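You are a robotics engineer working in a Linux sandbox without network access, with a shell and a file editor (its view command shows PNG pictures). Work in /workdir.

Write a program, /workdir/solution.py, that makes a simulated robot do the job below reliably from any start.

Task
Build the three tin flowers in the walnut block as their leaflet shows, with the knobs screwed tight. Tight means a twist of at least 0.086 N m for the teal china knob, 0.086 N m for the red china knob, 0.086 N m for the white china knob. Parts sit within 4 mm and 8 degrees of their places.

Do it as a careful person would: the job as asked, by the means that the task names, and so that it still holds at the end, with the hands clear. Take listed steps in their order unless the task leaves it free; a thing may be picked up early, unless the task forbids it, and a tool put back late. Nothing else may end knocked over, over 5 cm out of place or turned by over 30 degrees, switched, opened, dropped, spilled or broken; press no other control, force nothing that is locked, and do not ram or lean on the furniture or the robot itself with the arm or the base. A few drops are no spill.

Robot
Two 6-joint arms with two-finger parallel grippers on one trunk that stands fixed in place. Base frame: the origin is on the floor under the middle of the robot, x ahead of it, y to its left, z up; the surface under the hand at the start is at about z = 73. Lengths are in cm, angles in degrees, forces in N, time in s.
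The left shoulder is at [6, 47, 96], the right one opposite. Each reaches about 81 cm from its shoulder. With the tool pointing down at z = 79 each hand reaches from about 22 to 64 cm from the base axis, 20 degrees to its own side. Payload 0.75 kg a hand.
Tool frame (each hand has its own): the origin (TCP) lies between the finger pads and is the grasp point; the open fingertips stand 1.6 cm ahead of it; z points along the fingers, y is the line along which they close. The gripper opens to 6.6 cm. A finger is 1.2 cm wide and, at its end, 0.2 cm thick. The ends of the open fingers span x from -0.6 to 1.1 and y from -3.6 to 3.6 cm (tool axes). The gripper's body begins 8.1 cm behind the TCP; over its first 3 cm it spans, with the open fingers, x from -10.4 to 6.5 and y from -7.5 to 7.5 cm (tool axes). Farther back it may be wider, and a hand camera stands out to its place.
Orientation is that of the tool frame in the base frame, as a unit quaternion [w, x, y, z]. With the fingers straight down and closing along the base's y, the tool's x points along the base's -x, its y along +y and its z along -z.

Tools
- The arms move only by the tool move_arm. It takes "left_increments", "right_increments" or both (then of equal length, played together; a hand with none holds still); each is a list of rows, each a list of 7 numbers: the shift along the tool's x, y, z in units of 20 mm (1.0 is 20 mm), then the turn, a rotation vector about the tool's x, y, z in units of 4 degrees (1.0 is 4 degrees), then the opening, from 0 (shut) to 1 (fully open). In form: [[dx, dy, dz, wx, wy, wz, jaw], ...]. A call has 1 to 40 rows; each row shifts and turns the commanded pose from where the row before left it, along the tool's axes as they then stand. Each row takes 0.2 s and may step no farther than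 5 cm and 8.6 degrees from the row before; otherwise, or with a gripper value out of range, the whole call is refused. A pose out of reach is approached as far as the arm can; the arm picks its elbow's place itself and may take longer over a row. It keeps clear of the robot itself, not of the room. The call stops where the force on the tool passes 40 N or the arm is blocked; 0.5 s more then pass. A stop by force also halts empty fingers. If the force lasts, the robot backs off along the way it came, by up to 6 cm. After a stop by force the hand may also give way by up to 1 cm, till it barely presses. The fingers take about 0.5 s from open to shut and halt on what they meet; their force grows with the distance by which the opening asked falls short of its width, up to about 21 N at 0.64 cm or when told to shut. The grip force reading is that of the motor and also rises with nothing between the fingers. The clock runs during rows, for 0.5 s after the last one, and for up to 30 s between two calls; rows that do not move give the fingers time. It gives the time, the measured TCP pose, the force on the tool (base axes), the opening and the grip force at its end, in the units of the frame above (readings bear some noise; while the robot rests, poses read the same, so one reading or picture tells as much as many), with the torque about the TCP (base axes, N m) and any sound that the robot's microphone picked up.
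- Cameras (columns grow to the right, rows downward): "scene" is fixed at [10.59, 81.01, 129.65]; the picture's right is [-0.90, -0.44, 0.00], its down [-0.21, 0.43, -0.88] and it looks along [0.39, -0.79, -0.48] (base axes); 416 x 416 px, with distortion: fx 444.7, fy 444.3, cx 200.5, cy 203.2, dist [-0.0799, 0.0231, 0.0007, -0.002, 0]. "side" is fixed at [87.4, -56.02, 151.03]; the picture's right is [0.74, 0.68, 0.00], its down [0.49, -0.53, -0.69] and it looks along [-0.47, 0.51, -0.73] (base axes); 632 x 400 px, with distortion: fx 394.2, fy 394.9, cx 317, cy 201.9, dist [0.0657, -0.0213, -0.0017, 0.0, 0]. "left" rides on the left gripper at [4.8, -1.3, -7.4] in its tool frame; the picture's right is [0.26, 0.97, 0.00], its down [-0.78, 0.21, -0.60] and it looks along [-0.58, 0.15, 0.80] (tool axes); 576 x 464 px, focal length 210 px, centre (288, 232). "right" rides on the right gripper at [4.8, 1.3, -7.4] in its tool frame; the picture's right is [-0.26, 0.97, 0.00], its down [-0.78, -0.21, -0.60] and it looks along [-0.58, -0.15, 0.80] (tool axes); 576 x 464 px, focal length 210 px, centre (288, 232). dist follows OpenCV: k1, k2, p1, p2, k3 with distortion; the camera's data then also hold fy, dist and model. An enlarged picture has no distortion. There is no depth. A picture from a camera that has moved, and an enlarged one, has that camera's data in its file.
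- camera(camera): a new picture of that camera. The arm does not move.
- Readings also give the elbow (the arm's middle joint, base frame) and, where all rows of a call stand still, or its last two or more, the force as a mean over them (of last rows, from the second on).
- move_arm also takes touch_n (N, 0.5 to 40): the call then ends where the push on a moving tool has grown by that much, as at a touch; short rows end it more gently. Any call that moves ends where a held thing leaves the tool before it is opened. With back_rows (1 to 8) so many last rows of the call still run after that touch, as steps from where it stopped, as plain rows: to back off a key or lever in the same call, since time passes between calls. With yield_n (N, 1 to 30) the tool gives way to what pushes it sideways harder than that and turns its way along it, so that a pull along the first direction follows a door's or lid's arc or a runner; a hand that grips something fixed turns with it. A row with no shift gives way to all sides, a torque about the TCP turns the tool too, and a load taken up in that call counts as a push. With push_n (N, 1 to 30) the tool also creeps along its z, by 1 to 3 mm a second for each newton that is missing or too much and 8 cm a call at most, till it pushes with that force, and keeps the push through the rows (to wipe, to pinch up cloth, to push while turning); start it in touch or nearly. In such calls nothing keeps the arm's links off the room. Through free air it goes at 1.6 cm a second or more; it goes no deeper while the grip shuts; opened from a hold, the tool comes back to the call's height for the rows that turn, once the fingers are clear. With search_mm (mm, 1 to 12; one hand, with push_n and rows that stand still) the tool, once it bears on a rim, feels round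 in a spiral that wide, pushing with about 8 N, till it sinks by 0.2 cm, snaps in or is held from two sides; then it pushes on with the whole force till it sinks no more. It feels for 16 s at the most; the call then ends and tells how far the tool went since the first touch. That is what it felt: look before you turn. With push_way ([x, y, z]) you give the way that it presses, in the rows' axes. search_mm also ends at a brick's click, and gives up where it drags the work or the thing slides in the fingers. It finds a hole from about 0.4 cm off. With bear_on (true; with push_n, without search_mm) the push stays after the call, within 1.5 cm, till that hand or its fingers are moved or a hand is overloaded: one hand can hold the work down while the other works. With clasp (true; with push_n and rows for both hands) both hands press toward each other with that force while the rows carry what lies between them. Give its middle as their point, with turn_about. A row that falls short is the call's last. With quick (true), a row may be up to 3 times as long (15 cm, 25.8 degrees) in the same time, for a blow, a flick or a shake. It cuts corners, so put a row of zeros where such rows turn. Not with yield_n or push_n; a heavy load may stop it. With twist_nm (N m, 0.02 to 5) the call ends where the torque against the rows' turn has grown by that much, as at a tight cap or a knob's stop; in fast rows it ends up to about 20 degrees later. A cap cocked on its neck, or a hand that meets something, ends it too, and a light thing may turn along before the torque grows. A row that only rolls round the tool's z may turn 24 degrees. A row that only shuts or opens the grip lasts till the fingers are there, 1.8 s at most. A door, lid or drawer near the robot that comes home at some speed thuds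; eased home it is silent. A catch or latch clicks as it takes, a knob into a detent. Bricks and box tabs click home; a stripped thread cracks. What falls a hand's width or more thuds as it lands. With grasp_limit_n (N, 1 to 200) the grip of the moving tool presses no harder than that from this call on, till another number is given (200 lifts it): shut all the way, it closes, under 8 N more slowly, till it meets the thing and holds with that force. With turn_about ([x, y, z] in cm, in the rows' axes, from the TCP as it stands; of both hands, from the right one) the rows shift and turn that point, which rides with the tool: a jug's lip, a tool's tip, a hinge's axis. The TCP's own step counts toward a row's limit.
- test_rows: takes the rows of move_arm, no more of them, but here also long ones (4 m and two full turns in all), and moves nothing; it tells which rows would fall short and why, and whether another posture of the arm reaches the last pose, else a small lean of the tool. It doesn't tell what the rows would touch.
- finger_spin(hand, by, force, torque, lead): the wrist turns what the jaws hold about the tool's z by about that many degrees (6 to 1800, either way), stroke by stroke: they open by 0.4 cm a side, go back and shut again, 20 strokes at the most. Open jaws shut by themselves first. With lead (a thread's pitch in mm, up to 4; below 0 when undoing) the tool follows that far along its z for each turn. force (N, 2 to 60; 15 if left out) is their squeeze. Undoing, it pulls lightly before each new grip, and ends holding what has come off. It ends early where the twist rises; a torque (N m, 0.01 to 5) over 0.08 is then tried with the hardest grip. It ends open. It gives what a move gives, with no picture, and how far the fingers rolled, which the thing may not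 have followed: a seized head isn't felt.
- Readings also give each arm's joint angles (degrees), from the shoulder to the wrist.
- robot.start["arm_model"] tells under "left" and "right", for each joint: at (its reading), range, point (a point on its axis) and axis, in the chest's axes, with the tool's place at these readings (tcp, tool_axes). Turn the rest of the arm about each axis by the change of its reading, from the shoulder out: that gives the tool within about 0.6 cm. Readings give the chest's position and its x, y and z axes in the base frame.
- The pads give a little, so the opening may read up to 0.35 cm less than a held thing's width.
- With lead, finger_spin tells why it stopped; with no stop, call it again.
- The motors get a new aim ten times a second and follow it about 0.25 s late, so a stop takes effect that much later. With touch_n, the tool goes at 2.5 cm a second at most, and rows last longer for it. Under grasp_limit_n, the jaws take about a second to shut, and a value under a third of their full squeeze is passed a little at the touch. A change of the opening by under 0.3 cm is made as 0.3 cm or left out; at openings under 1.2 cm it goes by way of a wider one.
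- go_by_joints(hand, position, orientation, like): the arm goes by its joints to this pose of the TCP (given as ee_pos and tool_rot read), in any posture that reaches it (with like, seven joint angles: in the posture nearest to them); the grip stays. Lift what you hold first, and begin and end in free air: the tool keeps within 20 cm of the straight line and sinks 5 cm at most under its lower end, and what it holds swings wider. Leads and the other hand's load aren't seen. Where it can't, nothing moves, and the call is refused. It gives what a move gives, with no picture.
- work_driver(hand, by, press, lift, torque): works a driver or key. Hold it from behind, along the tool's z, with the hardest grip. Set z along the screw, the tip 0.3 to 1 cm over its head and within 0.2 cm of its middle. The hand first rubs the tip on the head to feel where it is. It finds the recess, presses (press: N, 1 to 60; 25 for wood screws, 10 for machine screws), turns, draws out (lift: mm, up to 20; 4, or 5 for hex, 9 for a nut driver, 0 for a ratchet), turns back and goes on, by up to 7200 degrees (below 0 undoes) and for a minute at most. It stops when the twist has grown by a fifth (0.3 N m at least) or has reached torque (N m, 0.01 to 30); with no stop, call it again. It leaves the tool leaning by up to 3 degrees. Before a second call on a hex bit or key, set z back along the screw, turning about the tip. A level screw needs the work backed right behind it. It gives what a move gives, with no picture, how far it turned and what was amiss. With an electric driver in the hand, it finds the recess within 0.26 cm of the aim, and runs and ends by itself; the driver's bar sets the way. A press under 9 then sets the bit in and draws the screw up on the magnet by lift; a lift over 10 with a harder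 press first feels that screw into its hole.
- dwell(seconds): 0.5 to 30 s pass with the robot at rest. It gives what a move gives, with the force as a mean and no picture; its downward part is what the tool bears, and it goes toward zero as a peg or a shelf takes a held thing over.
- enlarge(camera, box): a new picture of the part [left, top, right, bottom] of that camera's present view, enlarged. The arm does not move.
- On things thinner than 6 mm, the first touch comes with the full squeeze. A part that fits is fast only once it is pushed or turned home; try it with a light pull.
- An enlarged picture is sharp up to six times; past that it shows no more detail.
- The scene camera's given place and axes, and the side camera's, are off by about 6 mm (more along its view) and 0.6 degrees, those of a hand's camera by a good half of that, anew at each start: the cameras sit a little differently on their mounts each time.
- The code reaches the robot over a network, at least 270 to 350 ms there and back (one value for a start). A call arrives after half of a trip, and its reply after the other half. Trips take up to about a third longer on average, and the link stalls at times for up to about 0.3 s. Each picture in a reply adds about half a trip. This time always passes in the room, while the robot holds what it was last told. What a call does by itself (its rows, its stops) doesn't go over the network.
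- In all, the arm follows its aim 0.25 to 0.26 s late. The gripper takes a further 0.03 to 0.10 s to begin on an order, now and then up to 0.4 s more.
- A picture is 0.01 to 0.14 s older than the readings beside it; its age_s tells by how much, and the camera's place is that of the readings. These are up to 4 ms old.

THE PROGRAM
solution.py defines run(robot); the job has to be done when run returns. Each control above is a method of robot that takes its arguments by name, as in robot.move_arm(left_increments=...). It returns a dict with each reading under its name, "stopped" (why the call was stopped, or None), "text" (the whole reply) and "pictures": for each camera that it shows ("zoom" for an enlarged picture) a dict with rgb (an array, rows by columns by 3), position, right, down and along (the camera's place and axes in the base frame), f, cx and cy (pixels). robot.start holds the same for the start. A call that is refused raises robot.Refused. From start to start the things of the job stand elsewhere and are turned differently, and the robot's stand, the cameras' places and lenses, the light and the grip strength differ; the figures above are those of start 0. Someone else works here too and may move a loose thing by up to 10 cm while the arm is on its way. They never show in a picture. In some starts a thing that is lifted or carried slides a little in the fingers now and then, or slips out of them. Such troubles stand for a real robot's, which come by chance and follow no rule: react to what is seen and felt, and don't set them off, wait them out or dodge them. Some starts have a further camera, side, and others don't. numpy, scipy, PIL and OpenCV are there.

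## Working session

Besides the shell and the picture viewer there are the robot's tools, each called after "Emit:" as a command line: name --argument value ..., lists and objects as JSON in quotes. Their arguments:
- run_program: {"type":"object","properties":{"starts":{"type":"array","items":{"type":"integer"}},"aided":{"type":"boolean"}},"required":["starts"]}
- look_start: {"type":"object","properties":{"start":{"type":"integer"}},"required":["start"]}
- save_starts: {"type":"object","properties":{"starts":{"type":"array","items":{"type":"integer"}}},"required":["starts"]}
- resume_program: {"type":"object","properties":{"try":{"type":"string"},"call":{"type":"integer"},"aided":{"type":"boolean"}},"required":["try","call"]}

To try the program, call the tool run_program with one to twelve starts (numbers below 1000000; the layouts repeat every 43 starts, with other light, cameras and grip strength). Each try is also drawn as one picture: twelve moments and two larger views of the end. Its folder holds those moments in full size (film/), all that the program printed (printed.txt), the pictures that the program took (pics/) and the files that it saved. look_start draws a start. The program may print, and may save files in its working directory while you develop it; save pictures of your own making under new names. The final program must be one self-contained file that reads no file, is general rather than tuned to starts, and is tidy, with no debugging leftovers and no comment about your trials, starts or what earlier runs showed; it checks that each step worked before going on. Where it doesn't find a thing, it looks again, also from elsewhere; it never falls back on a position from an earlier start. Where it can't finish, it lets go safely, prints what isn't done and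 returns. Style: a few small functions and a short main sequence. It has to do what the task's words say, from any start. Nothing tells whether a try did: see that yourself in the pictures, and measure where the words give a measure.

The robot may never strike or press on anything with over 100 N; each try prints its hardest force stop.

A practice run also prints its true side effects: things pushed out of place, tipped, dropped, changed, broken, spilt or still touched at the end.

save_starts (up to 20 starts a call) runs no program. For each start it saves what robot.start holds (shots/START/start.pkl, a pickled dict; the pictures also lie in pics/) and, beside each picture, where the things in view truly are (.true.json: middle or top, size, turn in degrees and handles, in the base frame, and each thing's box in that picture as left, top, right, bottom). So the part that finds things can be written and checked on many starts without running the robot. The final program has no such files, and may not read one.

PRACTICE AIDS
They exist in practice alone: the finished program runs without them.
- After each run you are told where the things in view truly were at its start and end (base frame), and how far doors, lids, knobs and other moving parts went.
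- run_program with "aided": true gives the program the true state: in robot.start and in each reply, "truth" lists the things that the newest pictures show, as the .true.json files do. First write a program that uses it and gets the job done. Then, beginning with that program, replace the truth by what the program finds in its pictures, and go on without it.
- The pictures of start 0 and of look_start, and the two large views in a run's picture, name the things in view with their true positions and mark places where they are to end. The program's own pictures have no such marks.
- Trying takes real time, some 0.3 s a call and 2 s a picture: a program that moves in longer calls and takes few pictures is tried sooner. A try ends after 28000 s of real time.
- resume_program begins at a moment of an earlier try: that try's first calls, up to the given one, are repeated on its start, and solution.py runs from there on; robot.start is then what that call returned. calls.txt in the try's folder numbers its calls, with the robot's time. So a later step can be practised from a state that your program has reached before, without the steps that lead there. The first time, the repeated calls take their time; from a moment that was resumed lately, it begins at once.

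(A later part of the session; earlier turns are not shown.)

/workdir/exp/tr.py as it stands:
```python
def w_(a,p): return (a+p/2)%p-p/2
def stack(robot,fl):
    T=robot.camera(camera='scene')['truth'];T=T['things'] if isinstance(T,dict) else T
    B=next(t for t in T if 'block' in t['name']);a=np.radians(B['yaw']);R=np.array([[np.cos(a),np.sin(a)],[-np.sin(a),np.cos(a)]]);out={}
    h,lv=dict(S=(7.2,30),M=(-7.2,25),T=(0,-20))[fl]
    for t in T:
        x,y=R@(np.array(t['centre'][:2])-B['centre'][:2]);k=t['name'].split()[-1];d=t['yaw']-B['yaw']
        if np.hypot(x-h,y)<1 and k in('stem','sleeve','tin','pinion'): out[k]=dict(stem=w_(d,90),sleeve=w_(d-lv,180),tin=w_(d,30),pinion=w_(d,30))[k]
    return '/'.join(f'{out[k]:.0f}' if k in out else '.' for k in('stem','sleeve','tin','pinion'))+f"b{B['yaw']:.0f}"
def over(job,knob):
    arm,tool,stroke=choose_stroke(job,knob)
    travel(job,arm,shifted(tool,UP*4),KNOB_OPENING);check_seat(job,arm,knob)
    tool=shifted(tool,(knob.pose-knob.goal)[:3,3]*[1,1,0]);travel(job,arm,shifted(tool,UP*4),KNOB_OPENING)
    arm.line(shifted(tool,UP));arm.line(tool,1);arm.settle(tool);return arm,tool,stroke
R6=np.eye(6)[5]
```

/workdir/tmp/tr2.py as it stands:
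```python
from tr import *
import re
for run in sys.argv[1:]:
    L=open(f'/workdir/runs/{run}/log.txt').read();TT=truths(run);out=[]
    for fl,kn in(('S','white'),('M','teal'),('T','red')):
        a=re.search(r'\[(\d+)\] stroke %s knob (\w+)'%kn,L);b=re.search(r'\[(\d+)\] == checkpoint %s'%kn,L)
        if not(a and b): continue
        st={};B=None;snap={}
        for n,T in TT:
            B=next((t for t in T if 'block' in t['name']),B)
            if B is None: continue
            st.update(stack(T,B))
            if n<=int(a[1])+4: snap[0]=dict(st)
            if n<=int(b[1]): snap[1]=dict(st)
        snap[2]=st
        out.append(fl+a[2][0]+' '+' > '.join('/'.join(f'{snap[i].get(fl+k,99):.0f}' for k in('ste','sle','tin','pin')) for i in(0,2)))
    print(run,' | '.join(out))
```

```bash
cd /workdir/tmp; python3 tr2.py $(cd ../runs; ls -d 044_*) 2>&1 | cut -c1-200; grep "TROUBLE" ../runs/044*/log.txt | cut -c9-200; cat ../runs/044*/printed.txt | grep -v ^Trouble; grep -h -B2 -A3 " sunk " ../runs/044*/log.txt | grep " at \|sunk\|width" | paste - - - | cut -c1-130
```

```text
044_start216 Sl 0/70/13/12 > -4/58/-5/-6 | Mr 0/5/5/5 > -1/3/3/3 | Tr 0/6/5/6 > -2/3/-4/-4
044_start225 Sr 0/11/12/12 > -3/2/4/4 | Ml -1/5/6/8 > 3/2/3/6 | Tr 1/7/7/7 > 2/0/-3/-3
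044_start235 
044_start238 Sr 0/12/12/11 > -1/-3/-3/-4 | Ml 0/6/6/5 > 0/1/0/-1 | Tr 0/5/6/6 > 1/2/2/2
044_start241 Sr 0/10/11/11 > -1/1/0/0 | Ml 0/5/5/5 > -1/0/0/0 | Tr 0/5/6/5 > -1/2/3/3
044_start242 Sr 0/12/12/12 > 0/0/-1/0 | Ml 1/6/6/7 > 0/1/0/1 | Tr 0/6/6/7 > -1/-1/3/3
044_start266 Sr 0/13/12/12 > 0/1/0/-1 | Ml 0/6/6/5 > -3/0/-1/-1 | Tr 0/5/6/6 > 3/2/-2/-2
044_start267 Sr 0/13/13/11 > -2/-2/-4/-6 | Ml 0/5/5/6 > 0/1/0/0 | Tr 0/8/11/9 > -3/-1/1/1
044_start269 Sr 0/12/12/12 > -3/-1/-2/-2 | Ml 0/6/5/4 > 1/2/1/-1 | Tr 0/6/6/6 > 0/3/4/2
044_start275 Sr 0/11/12/11 > 2/2/1/0 | Ml 0/5/5/4 > 2/2/0/-1 | Tr 0/8/6/6 > 0/1/-3/-5
044_start279 Sr 0/12/12/12 > 0/-1/-1/-6 | Ml 0/5/5/3 > -1/3/2/1 | Tr 1/6/6/7 > 1/2/2/3
044_start280 Sr 0/-3/12/12 > 3/-7/1/1 | Ml 0/6/6/6 > -2/1/-1/0 | Tr 1/6/6/6 > 2/2/3/3
044_start235/log.txt:[261] TROUBLE the tall stem slides in the fingers ((left [-29.92  40.41  59.92  -0.03  71.33 147.33] 2.58)) 
044_start235/log.txt:[492] TROUBLE the short flower's leaf sleeve is not on its seat ((right [ 57.05  19.28 102.56  -3.33  54.88  41.96] 6.61)) 
044_start235/log.txt:[702] TROUBLE no arm gets there without touching something ((right [  34.81   47.15   64.64   30.36   89.86 -132.04] 2.77)) 
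044_start235/log.txt:[854] TROUBLE no arm gets there without touching something ((right [  7.06  18.19 115.69   6.9   36.97 149.58] 6.58)) 
044_start235/log.txt:[1006] TROUBLE no arm gets there without touching something ((right [   6.3    18.07  115.84   -6.01   37.06 -155.93] 6.58)) 
044_start235/log.txt:[1157] TROUBLE no arm gets there without touching something ((right [   0.17   27.71  101.74    3.08   54.91 -153.54] 6.58)) 
044_start235/log.txt:[1310] TROUBLE no arm gets there without touching something ((right [ 13.28  27.69 101.83  -3.23  54.82 148.27] 6.58)) 
044_start235/log.txt:[1462] TROUBLE no arm gets there without touching something ((right [  8.12  16.05 110.23   5.18  44.83 152.91] 6.58)) 
044_start235/log.txt:[1610] TROUBLE no arm gets there without touching something ((right [   4.94   15.95  110.04   -4.5    44.78 -158.99] 6.58)) 
044_start238/log.txt:[272] TROUBLE the block is not where it should be ((right [  43.87   47.82   56.31   27.01   95.76 -132.67] 6.61)) 
044_start241/log.txt:[286] TROUBLE the middle flower's leaf sleeve is not where it was ((left [-29.14  21.81 111.46  -9.8   43.06  18.27] 2.78)) 
044_start242/log.txt:[164] TROUBLE stopped in row 8 (right hand): the held thing left the tool; the commanded pose is now the measured one ((right [ 20.64  30.17  95.87  -0.01  54.07 147.41] 0
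044_start242/log.txt:[605] TROUBLE the silver tin slides in the fingers ((right [  34.39   53.48   60.61  -14.24   39.18 -154.61] 6.55)) 
044_start266/log.txt:[301] TROUBLE the middle flower's leaf sleeve is not where it was ((left [-42.69  47.41  65.29   4.49  52.92 -10.82] 2.77)) 
044_start267/log.txt:[423] TROUBLE the hand does not get to its place ((left [ -57.2    42.99   46.48   -9.21   84.53 -134.15] 1.50)) 
044_start267/log.txt:[603] TROUBLE the middle flower's spindle is not where it was ((left [-21.3   44.84  84.87  42.58  20.03 108.1 ] 3.10)) 
044_start275/log.txt:[175] TROUBLE the block is not where it should be ((left [-54.28  47.02  64.5   29.87  55.22 -62.56] 6.59)) 
Not done: the parts under the white knob are turned too far
Stopped, because a step failed again and again. Not done: tall flower's leaf sleeve, middle flower's spindle, tall flower's spindle, brass tin, copper tin, silver tin, short flower's pinion, middle flower's pinion, tall flower's pinion, white knob, teal knob, red knob
[445]    at [-0.03 -0.02 -0.02] 	[447]    sunk [ 0.09  0.06 -0.48] 1.88 	[449]    width 1.46 
[469]    at [0.04 0.03 0.06] 	[471]    sunk [ 0.06  0.04 -0.39] 1.86 	[473]    width 1.47 
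[492]    at [-0.21 -0.19 -0.19] 	[494]    sunk [ 0.3   0.14 -0.47] 1.88 	[496]    width 1.48 
[498]    at [-0.04 -0.07 -0.05] 	[500]    sunk [ 0.12  0.04 -0.3 ] 1.90 	[502]    width 1.50 
[520]    at [0.01 0.04 0.02] 	[522]    sunk [ 0.03  0.1  -0.34] 1.93 	[524]    width 1.47 
[547]    at [0.14 0.07 0.35] 	[549]    sunk [ 0.17  0.14 -0.27] 1.87 	[551]    width 1.48 
[716]    at [ 0.02 -0.04  0.05] 	[718]    sunk [-0.04 -0.01 -0.4 ] 1.89 	[720]    width 1.47 
[742]    at [-0.09 -0.02 -0.01] 	[744]    sunk [ 0.16  0.09 -0.27] 1.85 	[746]    width 1.47 
[766]    at [-0.04 -0.04 -0.2 ] 	[768]    sunk [ 0.35  0.22 -0.2 ] 1.89 	[770]    width 1.47 
[579]    at [-0.02 -0.01  0.02] 	[581]    sunk [-0.03 -0.02 -0.4 ] 1.87 	[583]    width 1.48 
[605]    at [-0.09 -0.06 -0.13] 	[607]    sunk [-0.    0.03 -0.4 ] 1.87 	[609]    width 1.48 
[631]    at [-0.05 -0.04 -0.14] 	[633]    sunk [ 0.13 -0.02 -0.47] 1.87 	[635]    width 1.48 
[157]    at [-0.03  0.01  0.02] 	[159]    sunk [ 0.08  0.05 -0.4 ] 1.90 	[161]    width 1.48 
[313]    at [ 0.02 -0.02 -0.11] 	[315]    sunk [ 0.11  0.18 -0.36] 1.90 	[317]    width 1.48 
[762]    at [ 0.02 -0.06  0.  ] 	[764]    sunk [ 0.01 -0.08 -0.4 ] 1.86 	[766]    width 1.46 
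[782]    at [-0.03  0.01  0.02] 	[784]    sunk [ 0.09 -0.06 -0.33] 1.86 	[786]    width 1.46 
[806]    at [ 0.04 -0.03 -0.02] 	[808]    sunk [ 0.04  0.03 -0.32] 1.86 	[810]    width 1.46 
[618]    at [-0.01  0.04 -0.09] 	[620]    sunk [ 0.05  0.07 -0.42] 1.85 	[622]    width 1.46 
[641]    at [0.03 0.01 0.05] 	[643]    sunk [ 0.08 -0.03 -0.38] 1.87 	[645]    width 1.48 
[664]    at [-0.   -0.01  0.09] 	[666]    sunk [-0.02  0.27 -0.38] 1.89 	[668]    width 1.45 
[182]    at [0.12 0.11 0.19] 	[184]    sunk [ 0.01  0.13 -0.39] 1.92 	[186]    width 1.47 
[198]    at [-0.   -0.06  0.14] 	[200]    sunk [-0.   -0.05 -0.5 ] 1.89 	[202]    width 1.47 
[879]    at [-0.04 -0.01  0.06] 	[881]    sunk [ 0.01  0.01 -0.38] 1.89 	[883]    width 1.47 
[906]    at [ 0.23 -0.11  0.07] 	[908]    sunk [ 0.09  0.1  -0.46] 1.86 	[910]    width 1.47 
[934]    at [-0.15  0.01 -0.19] 	[936]    sunk [0.1  0.05 0.  ] 1.89 	[938]    width 1.44 
[169]    at [-0.04 -0.02 -0.1 ] 	[171]    sunk [ 0.01  0.   -0.32] 1.86 	[173]    width 1.48 
[500]    at [ 0.03  0.04 -0.03] 	[502]    sunk [ 0.06 -0.   -0.44] 1.86 	[504]    width 1.44 
[523]    at [ 0.04 -0.03  0.03] 	[525]    sunk [ 0.01 -0.07 -0.49] 1.86 	[527]    width 1.48 
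[549]    at [-0.13  0.06 -0.28] 	[551]    sunk [ 0.25  0.   -0.06] 1.86 	[553]    width 1.44 
[611]    at [-0.03 -0.04  0.04] 	[613]    sunk [ 0.01  0.05 -0.17] 1.89 	[615]    width 1.47 
[638]    at [ 0.01 -0.07 -0.02] 	[640]    sunk [ 0.07  0.13 -0.35] 1.86 	[642]    width 1.47 
[660]    at [-0.01  0.05  0.11] 	[662]    sunk [ 0.16  0.11 -0.05] 1.86 	[664]    width 1.47 
[192]    at [0.03 0.02 0.04] 	[194]    sunk [ 0.03  0.1  -0.39] 1.84 	[196]    width 1.46 
[494]    at [-0.01  0.    0.01] 	[496]    sunk [ 0.07 -0.05 -0.45] 1.90 	[498]    width 1.46 
[518]    at [0.12 0.03 0.08] 	[520]    sunk [-0.05  0.   -0.36] 1.87 	[522]    width 1.43 
[542]    at [-0.04  0.03 -0.01] 	[544]    sunk [ 0.   -0.06 -0.45] 1.94 	[546]    width 1.46 
[179]    at [ 0.02 -0.05 -0.06] 	[181]    sunk [-0.11 -0.01 -0.47] 1.86 	[183]    width 1.49 
[453]    at [-0.05  0.01 -0.12] 	[455]    sunk [ 0.05  0.04 -0.38] 1.89 	[457]    width 1.49 
[472]    at [-0.01  0.05  0.04] 	[474]    sunk [-0.01  0.   -0.35] 1.89 	[476]    width 1.49 
[496]    at [0.08 0.01 0.05] 	[498]    sunk [ 0.15  0.03 -0.23] 1.89 	[500]    width 1.49 
```

```bash
cd /workdir; grep -n -A22 "pick short flower's leaf" runs/044_start216/log.txt | cut -c1-170 | head -60; echo ======; grep -n -A20 "pick short flower's leaf" runs/044_start280/log.txt | cut -c1-170 | head -50; cd tmp; python3 tr.py S 044_start216 044_start280
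```

```text
72:[244] pick short flower's leaf sleeve left [-1.99 33.42  0.01] tilt 0.02 lean 0.00 az 0 
73-[247]    seen 0.81 d[ 0.12 -0.08 -0.  ] r[ 0.  0. -0.]  #25
74-[249]    at [-0.02 -0.04 -0.05] 
75-[251]    width 1.48 
76-[253]    held short flower's leaf sleeve 0.80 d[ 0.02 -0.05 -0.06] r[-0.2  0.2 -0.1]  #26
77-[253]    seat 0.04 release 0.00 heading -44.25 
78-[255]    held short flower's leaf sleeve 0.77 d[ 0.05 -0.02 -0.01] r[-0.   0.2  0. ]  #27
79-[255]    base short stem 0.76 d[ 0.02  0.06 -0.04] r[-0.1  0.1  0. ]  #28
80-[260]    above [ 0.02 -0.02  0.49] 
81-[261]    engage [ 0.07 -0.08 -0.97] (6.10 -9.40 -0.60) 1.48 
82-[262]    home [ 0.08 -0.15  0.12] (-8.50 11.40 -1.20) 1.48 [-55.85  40.51  74.69  -2.53  65.32 -12.48] 
83-[265]    sits short flower's leaf sleeve 0.76 (0.02 0.10)  #29
84-[265] == checkpoint short flower's leaf sleeve cpu 71 t 511.2 
85-[265] fetch middle flower's leaf sleeve ((left True 6.66) (right True inf) (left False 5.94) (left False 4.01)) (1.77 0.00) 
86-[265] fetch tall flower's leaf sleeve ((left True 4.41) (right True inf) (left False 5.92) (left False 4.00)) (1.77 0.00) 
87-[265] pick middle flower's leaf sleeve left [-5.8  25.72 -0.  ] tilt 0.07 lean -15.00 az 180 
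88-[267]    seen 0.79 d[ 0.05 -0.05 -0.  ] r[-0.  -0.   0.3]  #30
89-[270]    at [ 0.03 -0.05  0.04] 
90-[272]    width 1.48 
91-[274]    held middle flower's leaf sleeve 0.81 d[-0.02 -0.07 -0.04] r[ 0.  -0.1 -0.3]  #31
92-[274] set down middle flower's leaf sleeve [0.6 1.2 0. ] 0.00 0.18 
93-[278] fetch middle flower's leaf sleeve ((left True 6.66) (right True 0.83)) (1.77 0.00) 
94-[278] fetch tall flower's leaf sleeve ((left True 6.66) (right True inf) (left False 5.94) (left False 15.17)) (1.77 0.00) 
======
88:[284] pick short flower's leaf sleeve left [-3.06 16.71 -0.02] tilt 0.04 lean 45.00 az 210 
89-[286]    seen 0.84 d[ 0.05 -0.09  0.01] r[ 0.1 -0.1  0.1]  #29
90-[288]    at [-0.04  0.03 -0.02] 
91-[290]    width 1.46 
92-[292]    held short flower's leaf sleeve 0.80 d[-0.02 -0.04 -0.01] r[-0.2  0.5  0.6]  #30
93-[292]    seat 1.67 release 0.00 heading -17.43 
94-[294]    held short flower's leaf sleeve 0.75 d[ 0.01 -0.04  0.02] r[-0.2 -0.2 -0.4]  #31
95-[294]    base short stem 0.76 d[ 0.11 -0.02  0.  ] r[-0. -0. -0.]  #32
96-[296]    above [-0.   -0.01  0.45] 
97-[297]    engage [ 0.1   0.07 -0.81] (-3.00 8.80 -1.20) 1.46 
98-[298]    home [ 0.05 -0.01  0.19] (-2.30 10.00 0.10) 1.46 [-71.44  56.86  56.38  53.03  46.76 -80.15] 
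99-[301]    sits short flower's leaf sleeve 0.81 (0.04 -1.56)  #33
100-[301] == checkpoint short flower's leaf sleeve cpu 90 t 610.3 
101-[301] fetch middle flower's leaf sleeve ((left True 0.10) (right True inf)) (0.05 1.04) 
102-[301] fetch tall flower's leaf sleeve ((left True 12.11) (right True inf) (left False 11.51) (left False inf)) (0.05 1.04) 
103-[301] pick middle flower's leaf sleeve left [-11.37  25.29   0.  ] tilt 0.00 lean 7.50 az 180 
104-[303]    seen 0.79 d[ 0.   -0.05 -0.  ] r[-0.  -0.   0.2]  #34
105-[306]    at [ 0.04 -0.02 -0.03] 
106-[308]    width 1.49 
107-[310]    held middle flower's leaf sleeve 0.76 d[ 0.04 -0.02 -0.06] r[-0.  -0.1  0. ]  #35
108-[310]    seat 0.05 release 0.00 heading -58.33 
044_start216
[2]   .   .   .   . |[202]   0   .   .   . |[265]   0  12   .   . |[373]  -3  67   .   . |[395]  -2  68  12   . |[464]   0  70  14  12 |[534]   0  70  13  12 |[630]   0  61   4   3 |[667]   4  65   8   8 |[683]   1  62  -1  -2 |[696]  -1  61  -3  -3 |[717]   4  65   2   1 |[734]   3  65   2   1 |[774]  -1  61  -2  -3 |[794]  -4  58  -5  -6 |
044_start280
[2]   .   .   .   . |[231]  -2   .   .   . |[240]  -1   .   .   . |[301]   0  10   .   . |[388]   0  -3   .   . |[409]   0  -3  12   . |[468]   0  -3  12  12 |[622]  -1 -11   2   2 |[643]   3  -7   6   6 |[661]   3  -6   7   7 |[675]   3  -7   1   1 |[690]   0 -10  -2  -2 |[711]   3  -6   1   1 |[780]   3  -7   1   1 |
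```

```bash
cd /workdir; sed -n '/checkpoint tall stem/,/\[854\] TROUBLE/p' runs/044_start235/log.txt | cut -c1-200
```

```text
[436] == checkpoint tall stem cpu 113 t 854.4 
[436] fetch short flower's leaf sleeve ((left True 3.01) (right True inf) (left False 5.52) (left False 3.70)) (1.65 0.00) 
[436] fetch middle flower's leaf sleeve ((left True 5.86) (right True inf) (left False 5.24) (left False 3.75)) (1.65 0.00) 
[436] fetch tall flower's leaf sleeve ((left True 4.48) (right True 8.28) (left False 6.25) (left False 5.32) (right False inf) (right False 9.78)) (1.65 0.00) 
[436] pick short flower's leaf sleeve left [-6.03 38.29 -1.01] tilt 14.49 lean 45.00 az 210 
[438]    seen 0.84 d[ 0.05 -0.01  0.04] r[ 0.1 -0.3  0.6]  #36
[440]    at [ 0.04 -0.02 -0.02] 
[442]    width 1.48 
[444]    held short flower's leaf sleeve 0.83 d[-0.04  0.04  0.02] r[-0.2  0.7  0.1]  #37
[444]    seat 1.59 release 0.00 heading -14.70 
[446]    held short flower's leaf sleeve 0.80 d[-0.01 -0.05 -0.04] r[-0.   0.3  0.2]  #38
[446]    base short stem 0.77 d[-0.01  0.03 -0.05] r[-0.  -0.1 -0. ]  #39
[452]    above [-0.07  0.02  0.08] 
[453]    engage [-0.03 -0.14 -0.31] (-0.70 -5.90 0.30) 1.48 
[454]    engage [-0.06 -0.14 -0.74] (-4.70 8.80 -2.50) 1.48 
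[455]    seat 2.77 release 0.00 heading -14.93 
[457]    held short flower's leaf sleeve 0.82 d[ 0.01 -0.02  0.03] r[-0.  -0.3 -0.2]  #40
[457]    base short stem 0.75 d[ 0.68 -0.04  0.  ] r[-0. -0.  0.]  #41
[463]    above [0.03 0.09 0.54] 
[464]    engage [-0.03 -0.06 -0.43] (-1.30 -1.00 -1.40) 1.48 
[465]    engage [ 0.   -0.05 -0.66] (0.30 -4.80 -0.10) 1.48 
[466]    seat 4.16 release 0.00 heading -14.52 
[468]    held short flower's leaf sleeve 0.83 d[ 0.26 -0.04  0.27] r[-7.5 11.9 -3.2]  #42
[468]    base short stem 0.51 d[-0.01 -0.13 -0.  ] r[-0. -0.  0.]  #43
[468]    seat 8.24 release 2.27 heading -11.14 
[470]    held short flower's leaf sleeve 0.79 d[ 0.08 -0.06  0.1 ] r[ 0.7 -0.1  0.5]  #44
[470]    base short stem 0.51 d[ 0.23 -0.12  0.  ] r[-0.  0.  0.]  #45
[474]    above [-0.02  0.01  0.68] 
[475]    engage [ 0.02 -0.17 -0.22] (-11.70 28.50 -1.40) 1.48 
[476]    seat 9.64 release 2.27 heading -11.94 
[478]    held short flower's leaf sleeve 0.82 d[-0.12  0.05 -0.1 ] r[-0.1 -0.2 -0.3]  #46
[478]    base short stem 0.53 d[-0.04  0.   -0.  ] r[-0. -0.  0.]  #47
[482]    above [-0.05 -0.01  0.49] 
[483]    engage [-0.11  0.1  -0.95] (-5.50 16.50 -2.40) 1.48 
[484]    home [-0.16  0.01 -0.  ] (3.80 -11.90 -0.60) 1.48 [-70.48  58.43  41.29  24.96  64.19 -70.  ] 
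[487]    sits short flower's leaf sleeve 0.22 False  #48
[492]    sits short flower's leaf sleeve 0.27 False  #49 #50
[492] TROUBLE the short flower's leaf sleeve is not on its seat ((right [ 57.05  19.28 102.56  -3.33  54.88  41.96] 6.61)) 
[631] surveyed block [-8.55  1.63 -0.  ] 97.75 missing () tilted ((short flower's leaf sleeve 90) (tall flower's pinion 42)) 
[638] examine short flower's leaf sleeve True 90.19 d[-0.02 -0.07  0.1 ] r[   0.4   -0.3 -179.7]  #51 #52 #53
[644] examine tall flower's pinion True 41.65 d[-0.02  0.01  0.02] r[ 0.1  0.1 30. ]  #54 #55 #56
[644] fetch short flower's leaf sleeve ((left True inf) (right True inf)) (0.00 0.44) 
[644] fetch middle flower's leaf sleeve ((left True 0.00) (right True 5.91)) (0.00 0.44) 
[644] fetch tall flower's leaf sleeve ((left True 0.00) (right True inf)) (0.00 0.44) 
[644] pick short flower's leaf sleeve left [-0.88 20.72  0.01] tilt 0.01 lean 0.00 az 0 
[647]    seen 0.79 d[ 0.02 -0.03 -0.  ] r[ 0.  -0.   0.2]  #57
[651]    at [-0.02  0.02  0.03] 
[653]    width 1.51 
[655]    held short flower's leaf sleeve 0.81 d[-0.01  0.01 -0.01] r[ 0.2  0.1 -0.1]  #58
[655]    seat 0.00 release 0.00 heading -40.39 
[657]    held short flower's leaf sleeve 0.82 d[-0.07 -0.2  -0.  ] r[-0.6 -0.4 -0.1]  #59
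[657]    base short stem 0.78 d[ 0.88 -0.19  0.  ] r[ 0. -0. -0.]  #60
[660]    above [-0.04 -0.04  0.58] 
[661]    engage [-0.    0.07 -0.7 ] (-8.90 12.70 -2.90) 1.51 
[662]    home [ 0.05 -0.15  0.05] (-2.40 4.70 -1.40) 1.51 [-56.24  40.83  73.82  -3.53  62.51 -18.18] 
[665]    sits short flower's leaf sleeve 0.77 (0.01 0.38)  #61
[665] == checkpoint short flower's leaf sleeve cpu 182 t 1316.0 
[665] fetch middle flower's leaf sleeve ((left True 5.05) (right True inf) (left False 6.55) (left False 4.99)) (2.25 0.00) 
[665] fetch tall flower's leaf sleeve ((left True inf) (right True inf)) (2.25 0.00) 
[665] pick middle flower's leaf sleeve left [-9.11 20.53 -0.  ] tilt 0.03 lean 0.00 az 0 
[667]    seen 0.81 d[ 0.01 -0.01 -0.  ] r[ 0.   0.1 -0.1]  #62
[669]    at [-0.   -0.03 -0.06] 
[671]    width 1.51 
[673]    held middle flower's leaf sleeve 0.82 d[-0.01 -0.03  0.01] r[-0.1 -0.2 -0. ]  #63
[673] set down middle flower's leaf sleeve [-11.4  19.2   0. ] 0.00 0.00 
[677] fetch middle flower's leaf sleeve ((left True 5.05) (right True 3.55) (left False 6.55) (left False 4.99) (right False 10.92) (right False 5.14)) (2.25 0.00) 
[677] fetch tall flower's leaf sleeve ((left True inf) (right True inf)) (2.25 0.00) 
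[677] pick middle flower's leaf sleeve right [-11.41  19.28   0.  ] tilt 0.00 lean 37.50 az 210 
[680]    seen 0.81 d[ 0.1  -0.07  0.01] r[ 0.   0.1 -0. ]  #64
[686]    at [-0.02 -0.03 -0.1 ] 
[688]    width 1.48 
[690]    held middle flower's leaf sleeve 0.83 d[ 0.1  -0.03  0.13] r[-0.3  0.4  0.1]  #65
[690]    seat 1.12 release 0.00 heading 158.34 
[693]    held middle flower's leaf sleeve 0.76 d[ 0.04 -0.2  -0.02] r[-0.7 -0.1  0.1]  #66
[693]    base middle stem 0.82 d[-0.04 -0.01  0.  ] r[-0.  0. -0.]  #67
[697]    above [-0.   -0.04  0.4 ] 
[698]    engage [ 0.25  0.04 -0.74] (12.10 7.50 1.00) 1.48 
[699]    home [ 0.04 -0.01  0.18] (-3.30 -2.30 -0.90) 1.48 [  37.     47.44   70.83   31.48   83.51 -133.5 ] 
[702]    sits middle flower's leaf sleeve 0.80 (0.02 0.22)  #68
[702] == checkpoint middle flower's leaf sleeve cpu 194 t 1410.3 
[702] fetch tall flower's leaf sleeve ((left True inf) (right True inf)) (0.79 0.79) 
[702] TROUBLE no arm gets there without touching something ((right [  34.81   47.15   64.64   30.36   89.86 -132.04] 2.77)) 
[841] surveyed block [-8.5   1.59 -0.  ] 97.78 missing () tilted ((tall flower's leaf sleeve 90) (tall flower's pinion 42)) 
[848] examine tall flower's leaf sleeve True 89.67 d[-0.03 -0.01  0.01] r[ 0.4  0.4 -0.8]  #69 #70 #71
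[854] examine tall flower's pinion True 41.55 d[-0.01  0.02  0.  ] r[ 0.2  0.3 30.2]  #72 #73 #74
[854] fetch tall flower's leaf sleeve ((left True inf) (right True inf)) (0.79 0.79) 
[854] TROUBLE no arm gets there without touching something ((right [  7.06  18.19 115.69   6.9   36.97 149.58] 6.58)) 
```

```bash
cd /workdir; ls; wc -l src/*.py; cat build.sh; cat exp/dbg.py; cat exp/q3.py; cat exp/a.py; cat exp/m1.py
```

```text
__pycache__
build.sh
exp
final.py
lib0.py
mont.py
pics
runs
shots
solution.py
src
src_ctx3
start0
tmp
vis0.py
   99 src/a_base.py
  134 src/b_arm.py
  177 src/c_shapes.py
  125 src/d_view.py
   81 src/e_calib.py
   73 src/f_fit.py
  198 src/g_find.py
  178 src/h_plan.py
  226 src/i_survey.py
  427 src/k_skills.py
  101 src/l_screw.py
   76 src/m_main.py
 1895 total
#!/bin/sh
# build.sh [extra...]  -> solution.py
cat src/[a-y]_*.py "$@" > solution.py

import pickle,time,os
np.set_printoptions(precision=2,suppress=True,linewidth=200,legacy='1.25')
DBG=dict(n=0,calls=0,job=None)
def off(a,b):
    D=inverse(a)@b;return f'd{b[:3,3]-a[:3,3]} r{turn_of(D[:3,:3]).round(1)}'
def fmt(x):
    if isinstance(x,(float,np.floating)): return f'{x:.2f}'
    if isinstance(x,(list,tuple)): return '('+' '.join(map(fmt,x))+')'
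    return str(x)
def note(*a,views=(),fits=(),survey_views=None,job=None):
    if survey_views:
        Pk(open(f"job{DBG['calls']:04d}.pkl",'wb')).dump(job);pickle.dump([dumpv(v) for v in survey_views],open(f"survey{DBG['calls']:04d}.pkl",'wb'))
        a+=('block',job.block.pose[:3,3],heading_of(job.block.pose[:3,0]),'missing',[p.name for p in job.parts if p.pose is None],'tilted',[(p.name,round(float(tilt_of(p.pose)))) for p in job.parts if p.pose is not None and tilt_of(p.pose)>5])
    tag=''
    for v in views:
        im=np.clip(v.rgb*1.15,0,255).astype('u1')
        for shape,pose in fits:
            for x,y in v.project(apply(pose,shape.edges(apply(inverse(pose),v.pose[:3,3]))[0])):
                if abs(x)+abs(y)<9999: cv2.circle(im,(int(x*16),int(y*16)),14,(255,0,255),-1,cv2.LINE_AA,4)
        DBG['n']+=1;tag+=f" #{DBG['n']}";cv2.putText(im,f"{DBG['n']} "+' '.join(map(fmt,a[:3])).strip()[:40],(5,20),0,.6,(255,255,0),2);cv2.imwrite(f"v{DBG['n']:03d}.jpg",im[...,::-1])
        pickle.dump(dict(v=dumpv(v),fits=[(NAMES[s],p) for s,p in fits if s in NAMES],pose=v.pose,tool=v.tool),open(f"v{DBG['n']:03d}.pkl",'wb'))
    print(f"[{DBG['calls']}]",*map(fmt,a),tag,file=open('log.txt','a'),flush=True)
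NAMES={v:k for k,v in list(globals().items()) if isinstance(v,Shape)}
def dumpv(v): return dict({k:x for k,x in v.__dict__.items() if k in('joints','width','focal','centre','size','in_tool')},side=v.arm.side,png=cv2.imencode('.jpg',v.rgb,[1,97])[1])
FIXTURES=RACK
class Budget(Exception): pass
class Counting:
    def __init__(s,r): s.r=r;s.start=r.start;s.Refused=r.Refused
    def __getattr__(s,n):
        def f(**k):
            DBG['calls']+=1
            if DBG['calls']>DBG.get('budget',1e9): raise Budget()
            r=getattr(s.r,n)(**k);DBG['t']=r.get('t',DBG.get('t'))
            if 'truth' in r and r.get('pictures'): pickle.dump((DBG['calls'],r['truth']),open('truth.pkl','ab'))
            return r
        return f
class Pk(pickle.Pickler):
    def persistent_id(s,o):
        if isinstance(o,Shape): return NAMES.get(o)
        if isinstance(o,Counting): return 'robot'
        if isinstance(o,type) and o.__name__ in('Job','Part','Arm','View'): return o.__name__
    def reducer_override(s,o):
        if isinstance(o,(Job,Part,Arm,View)):
            d={k:x for k,x in o.__dict__.items() if k not in('paints','reply','troubles')}
            if isinstance(o,View): d={k:x for k,x in d.items() if k not in('rgb','fingers')}
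            return object.__new__,(type(o),),d
        return NotImplemented
def checkpoint(job,tag=''):
    Pk(open(f"job{DBG['calls']:04d}.pkl",'wb')).dump(job);note('== checkpoint',tag,f"cpu {time.process_time():.0f} t {DBG.get('t')}")
def restore(robot,run,call):
    class U(pickle.Unpickler):
        def persistent_load(s,n): return robot if n=='robot' else globals()[n]
    job=U(open(f'/workdir/runs/{run}/job{call:04d}.pkl','rb')).load();DBG['calls']=call
    if robot:
        for a in job.arms: a.read(robot.start)
    for a in job.arms: a.__dict__.setdefault('mishaps',[])
    job.robot=robot;job.troubles=(Trouble,robot.Refused,ValueError) if robot else (Trouble,)
    for p in job.parts:
        p.__dict__.setdefault('done',p.mounted)
        if 'seat' in p.__dict__: s=p.__dict__.pop('seat');p.place=s[:3,3];p.yaw=heading_of(s[:3,0])-p.lead
    return job
def run(robot):
    robot=Counting(robot);job=restore(robot,RUN,CALL);DBG['budget']=CALL+BUDGET
    try:
        for part in [p for p in job.parts if not p.mounted][:COUNT]: persist(job,build,part)
    except (Trouble,Budget) as t: print('ended',t)
    DBG['budget']=1e9;withdraw(job)
RUN,CALL,BUDGET,COUNT='037_start230',451,300,1
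_run,_persist=run,persist
STOP=None
def persist(job,step,*a):
    _persist(job,step,*a);name=a[0].name if a else step.__name__.split('_')[-1];checkpoint(job,name)
    if name==STOP: raise Trouble('test ends')
def run(robot):
    DBG['budget']=1700
    try: _run(Counting(robot))
    except Budget: print('out of budget')
```

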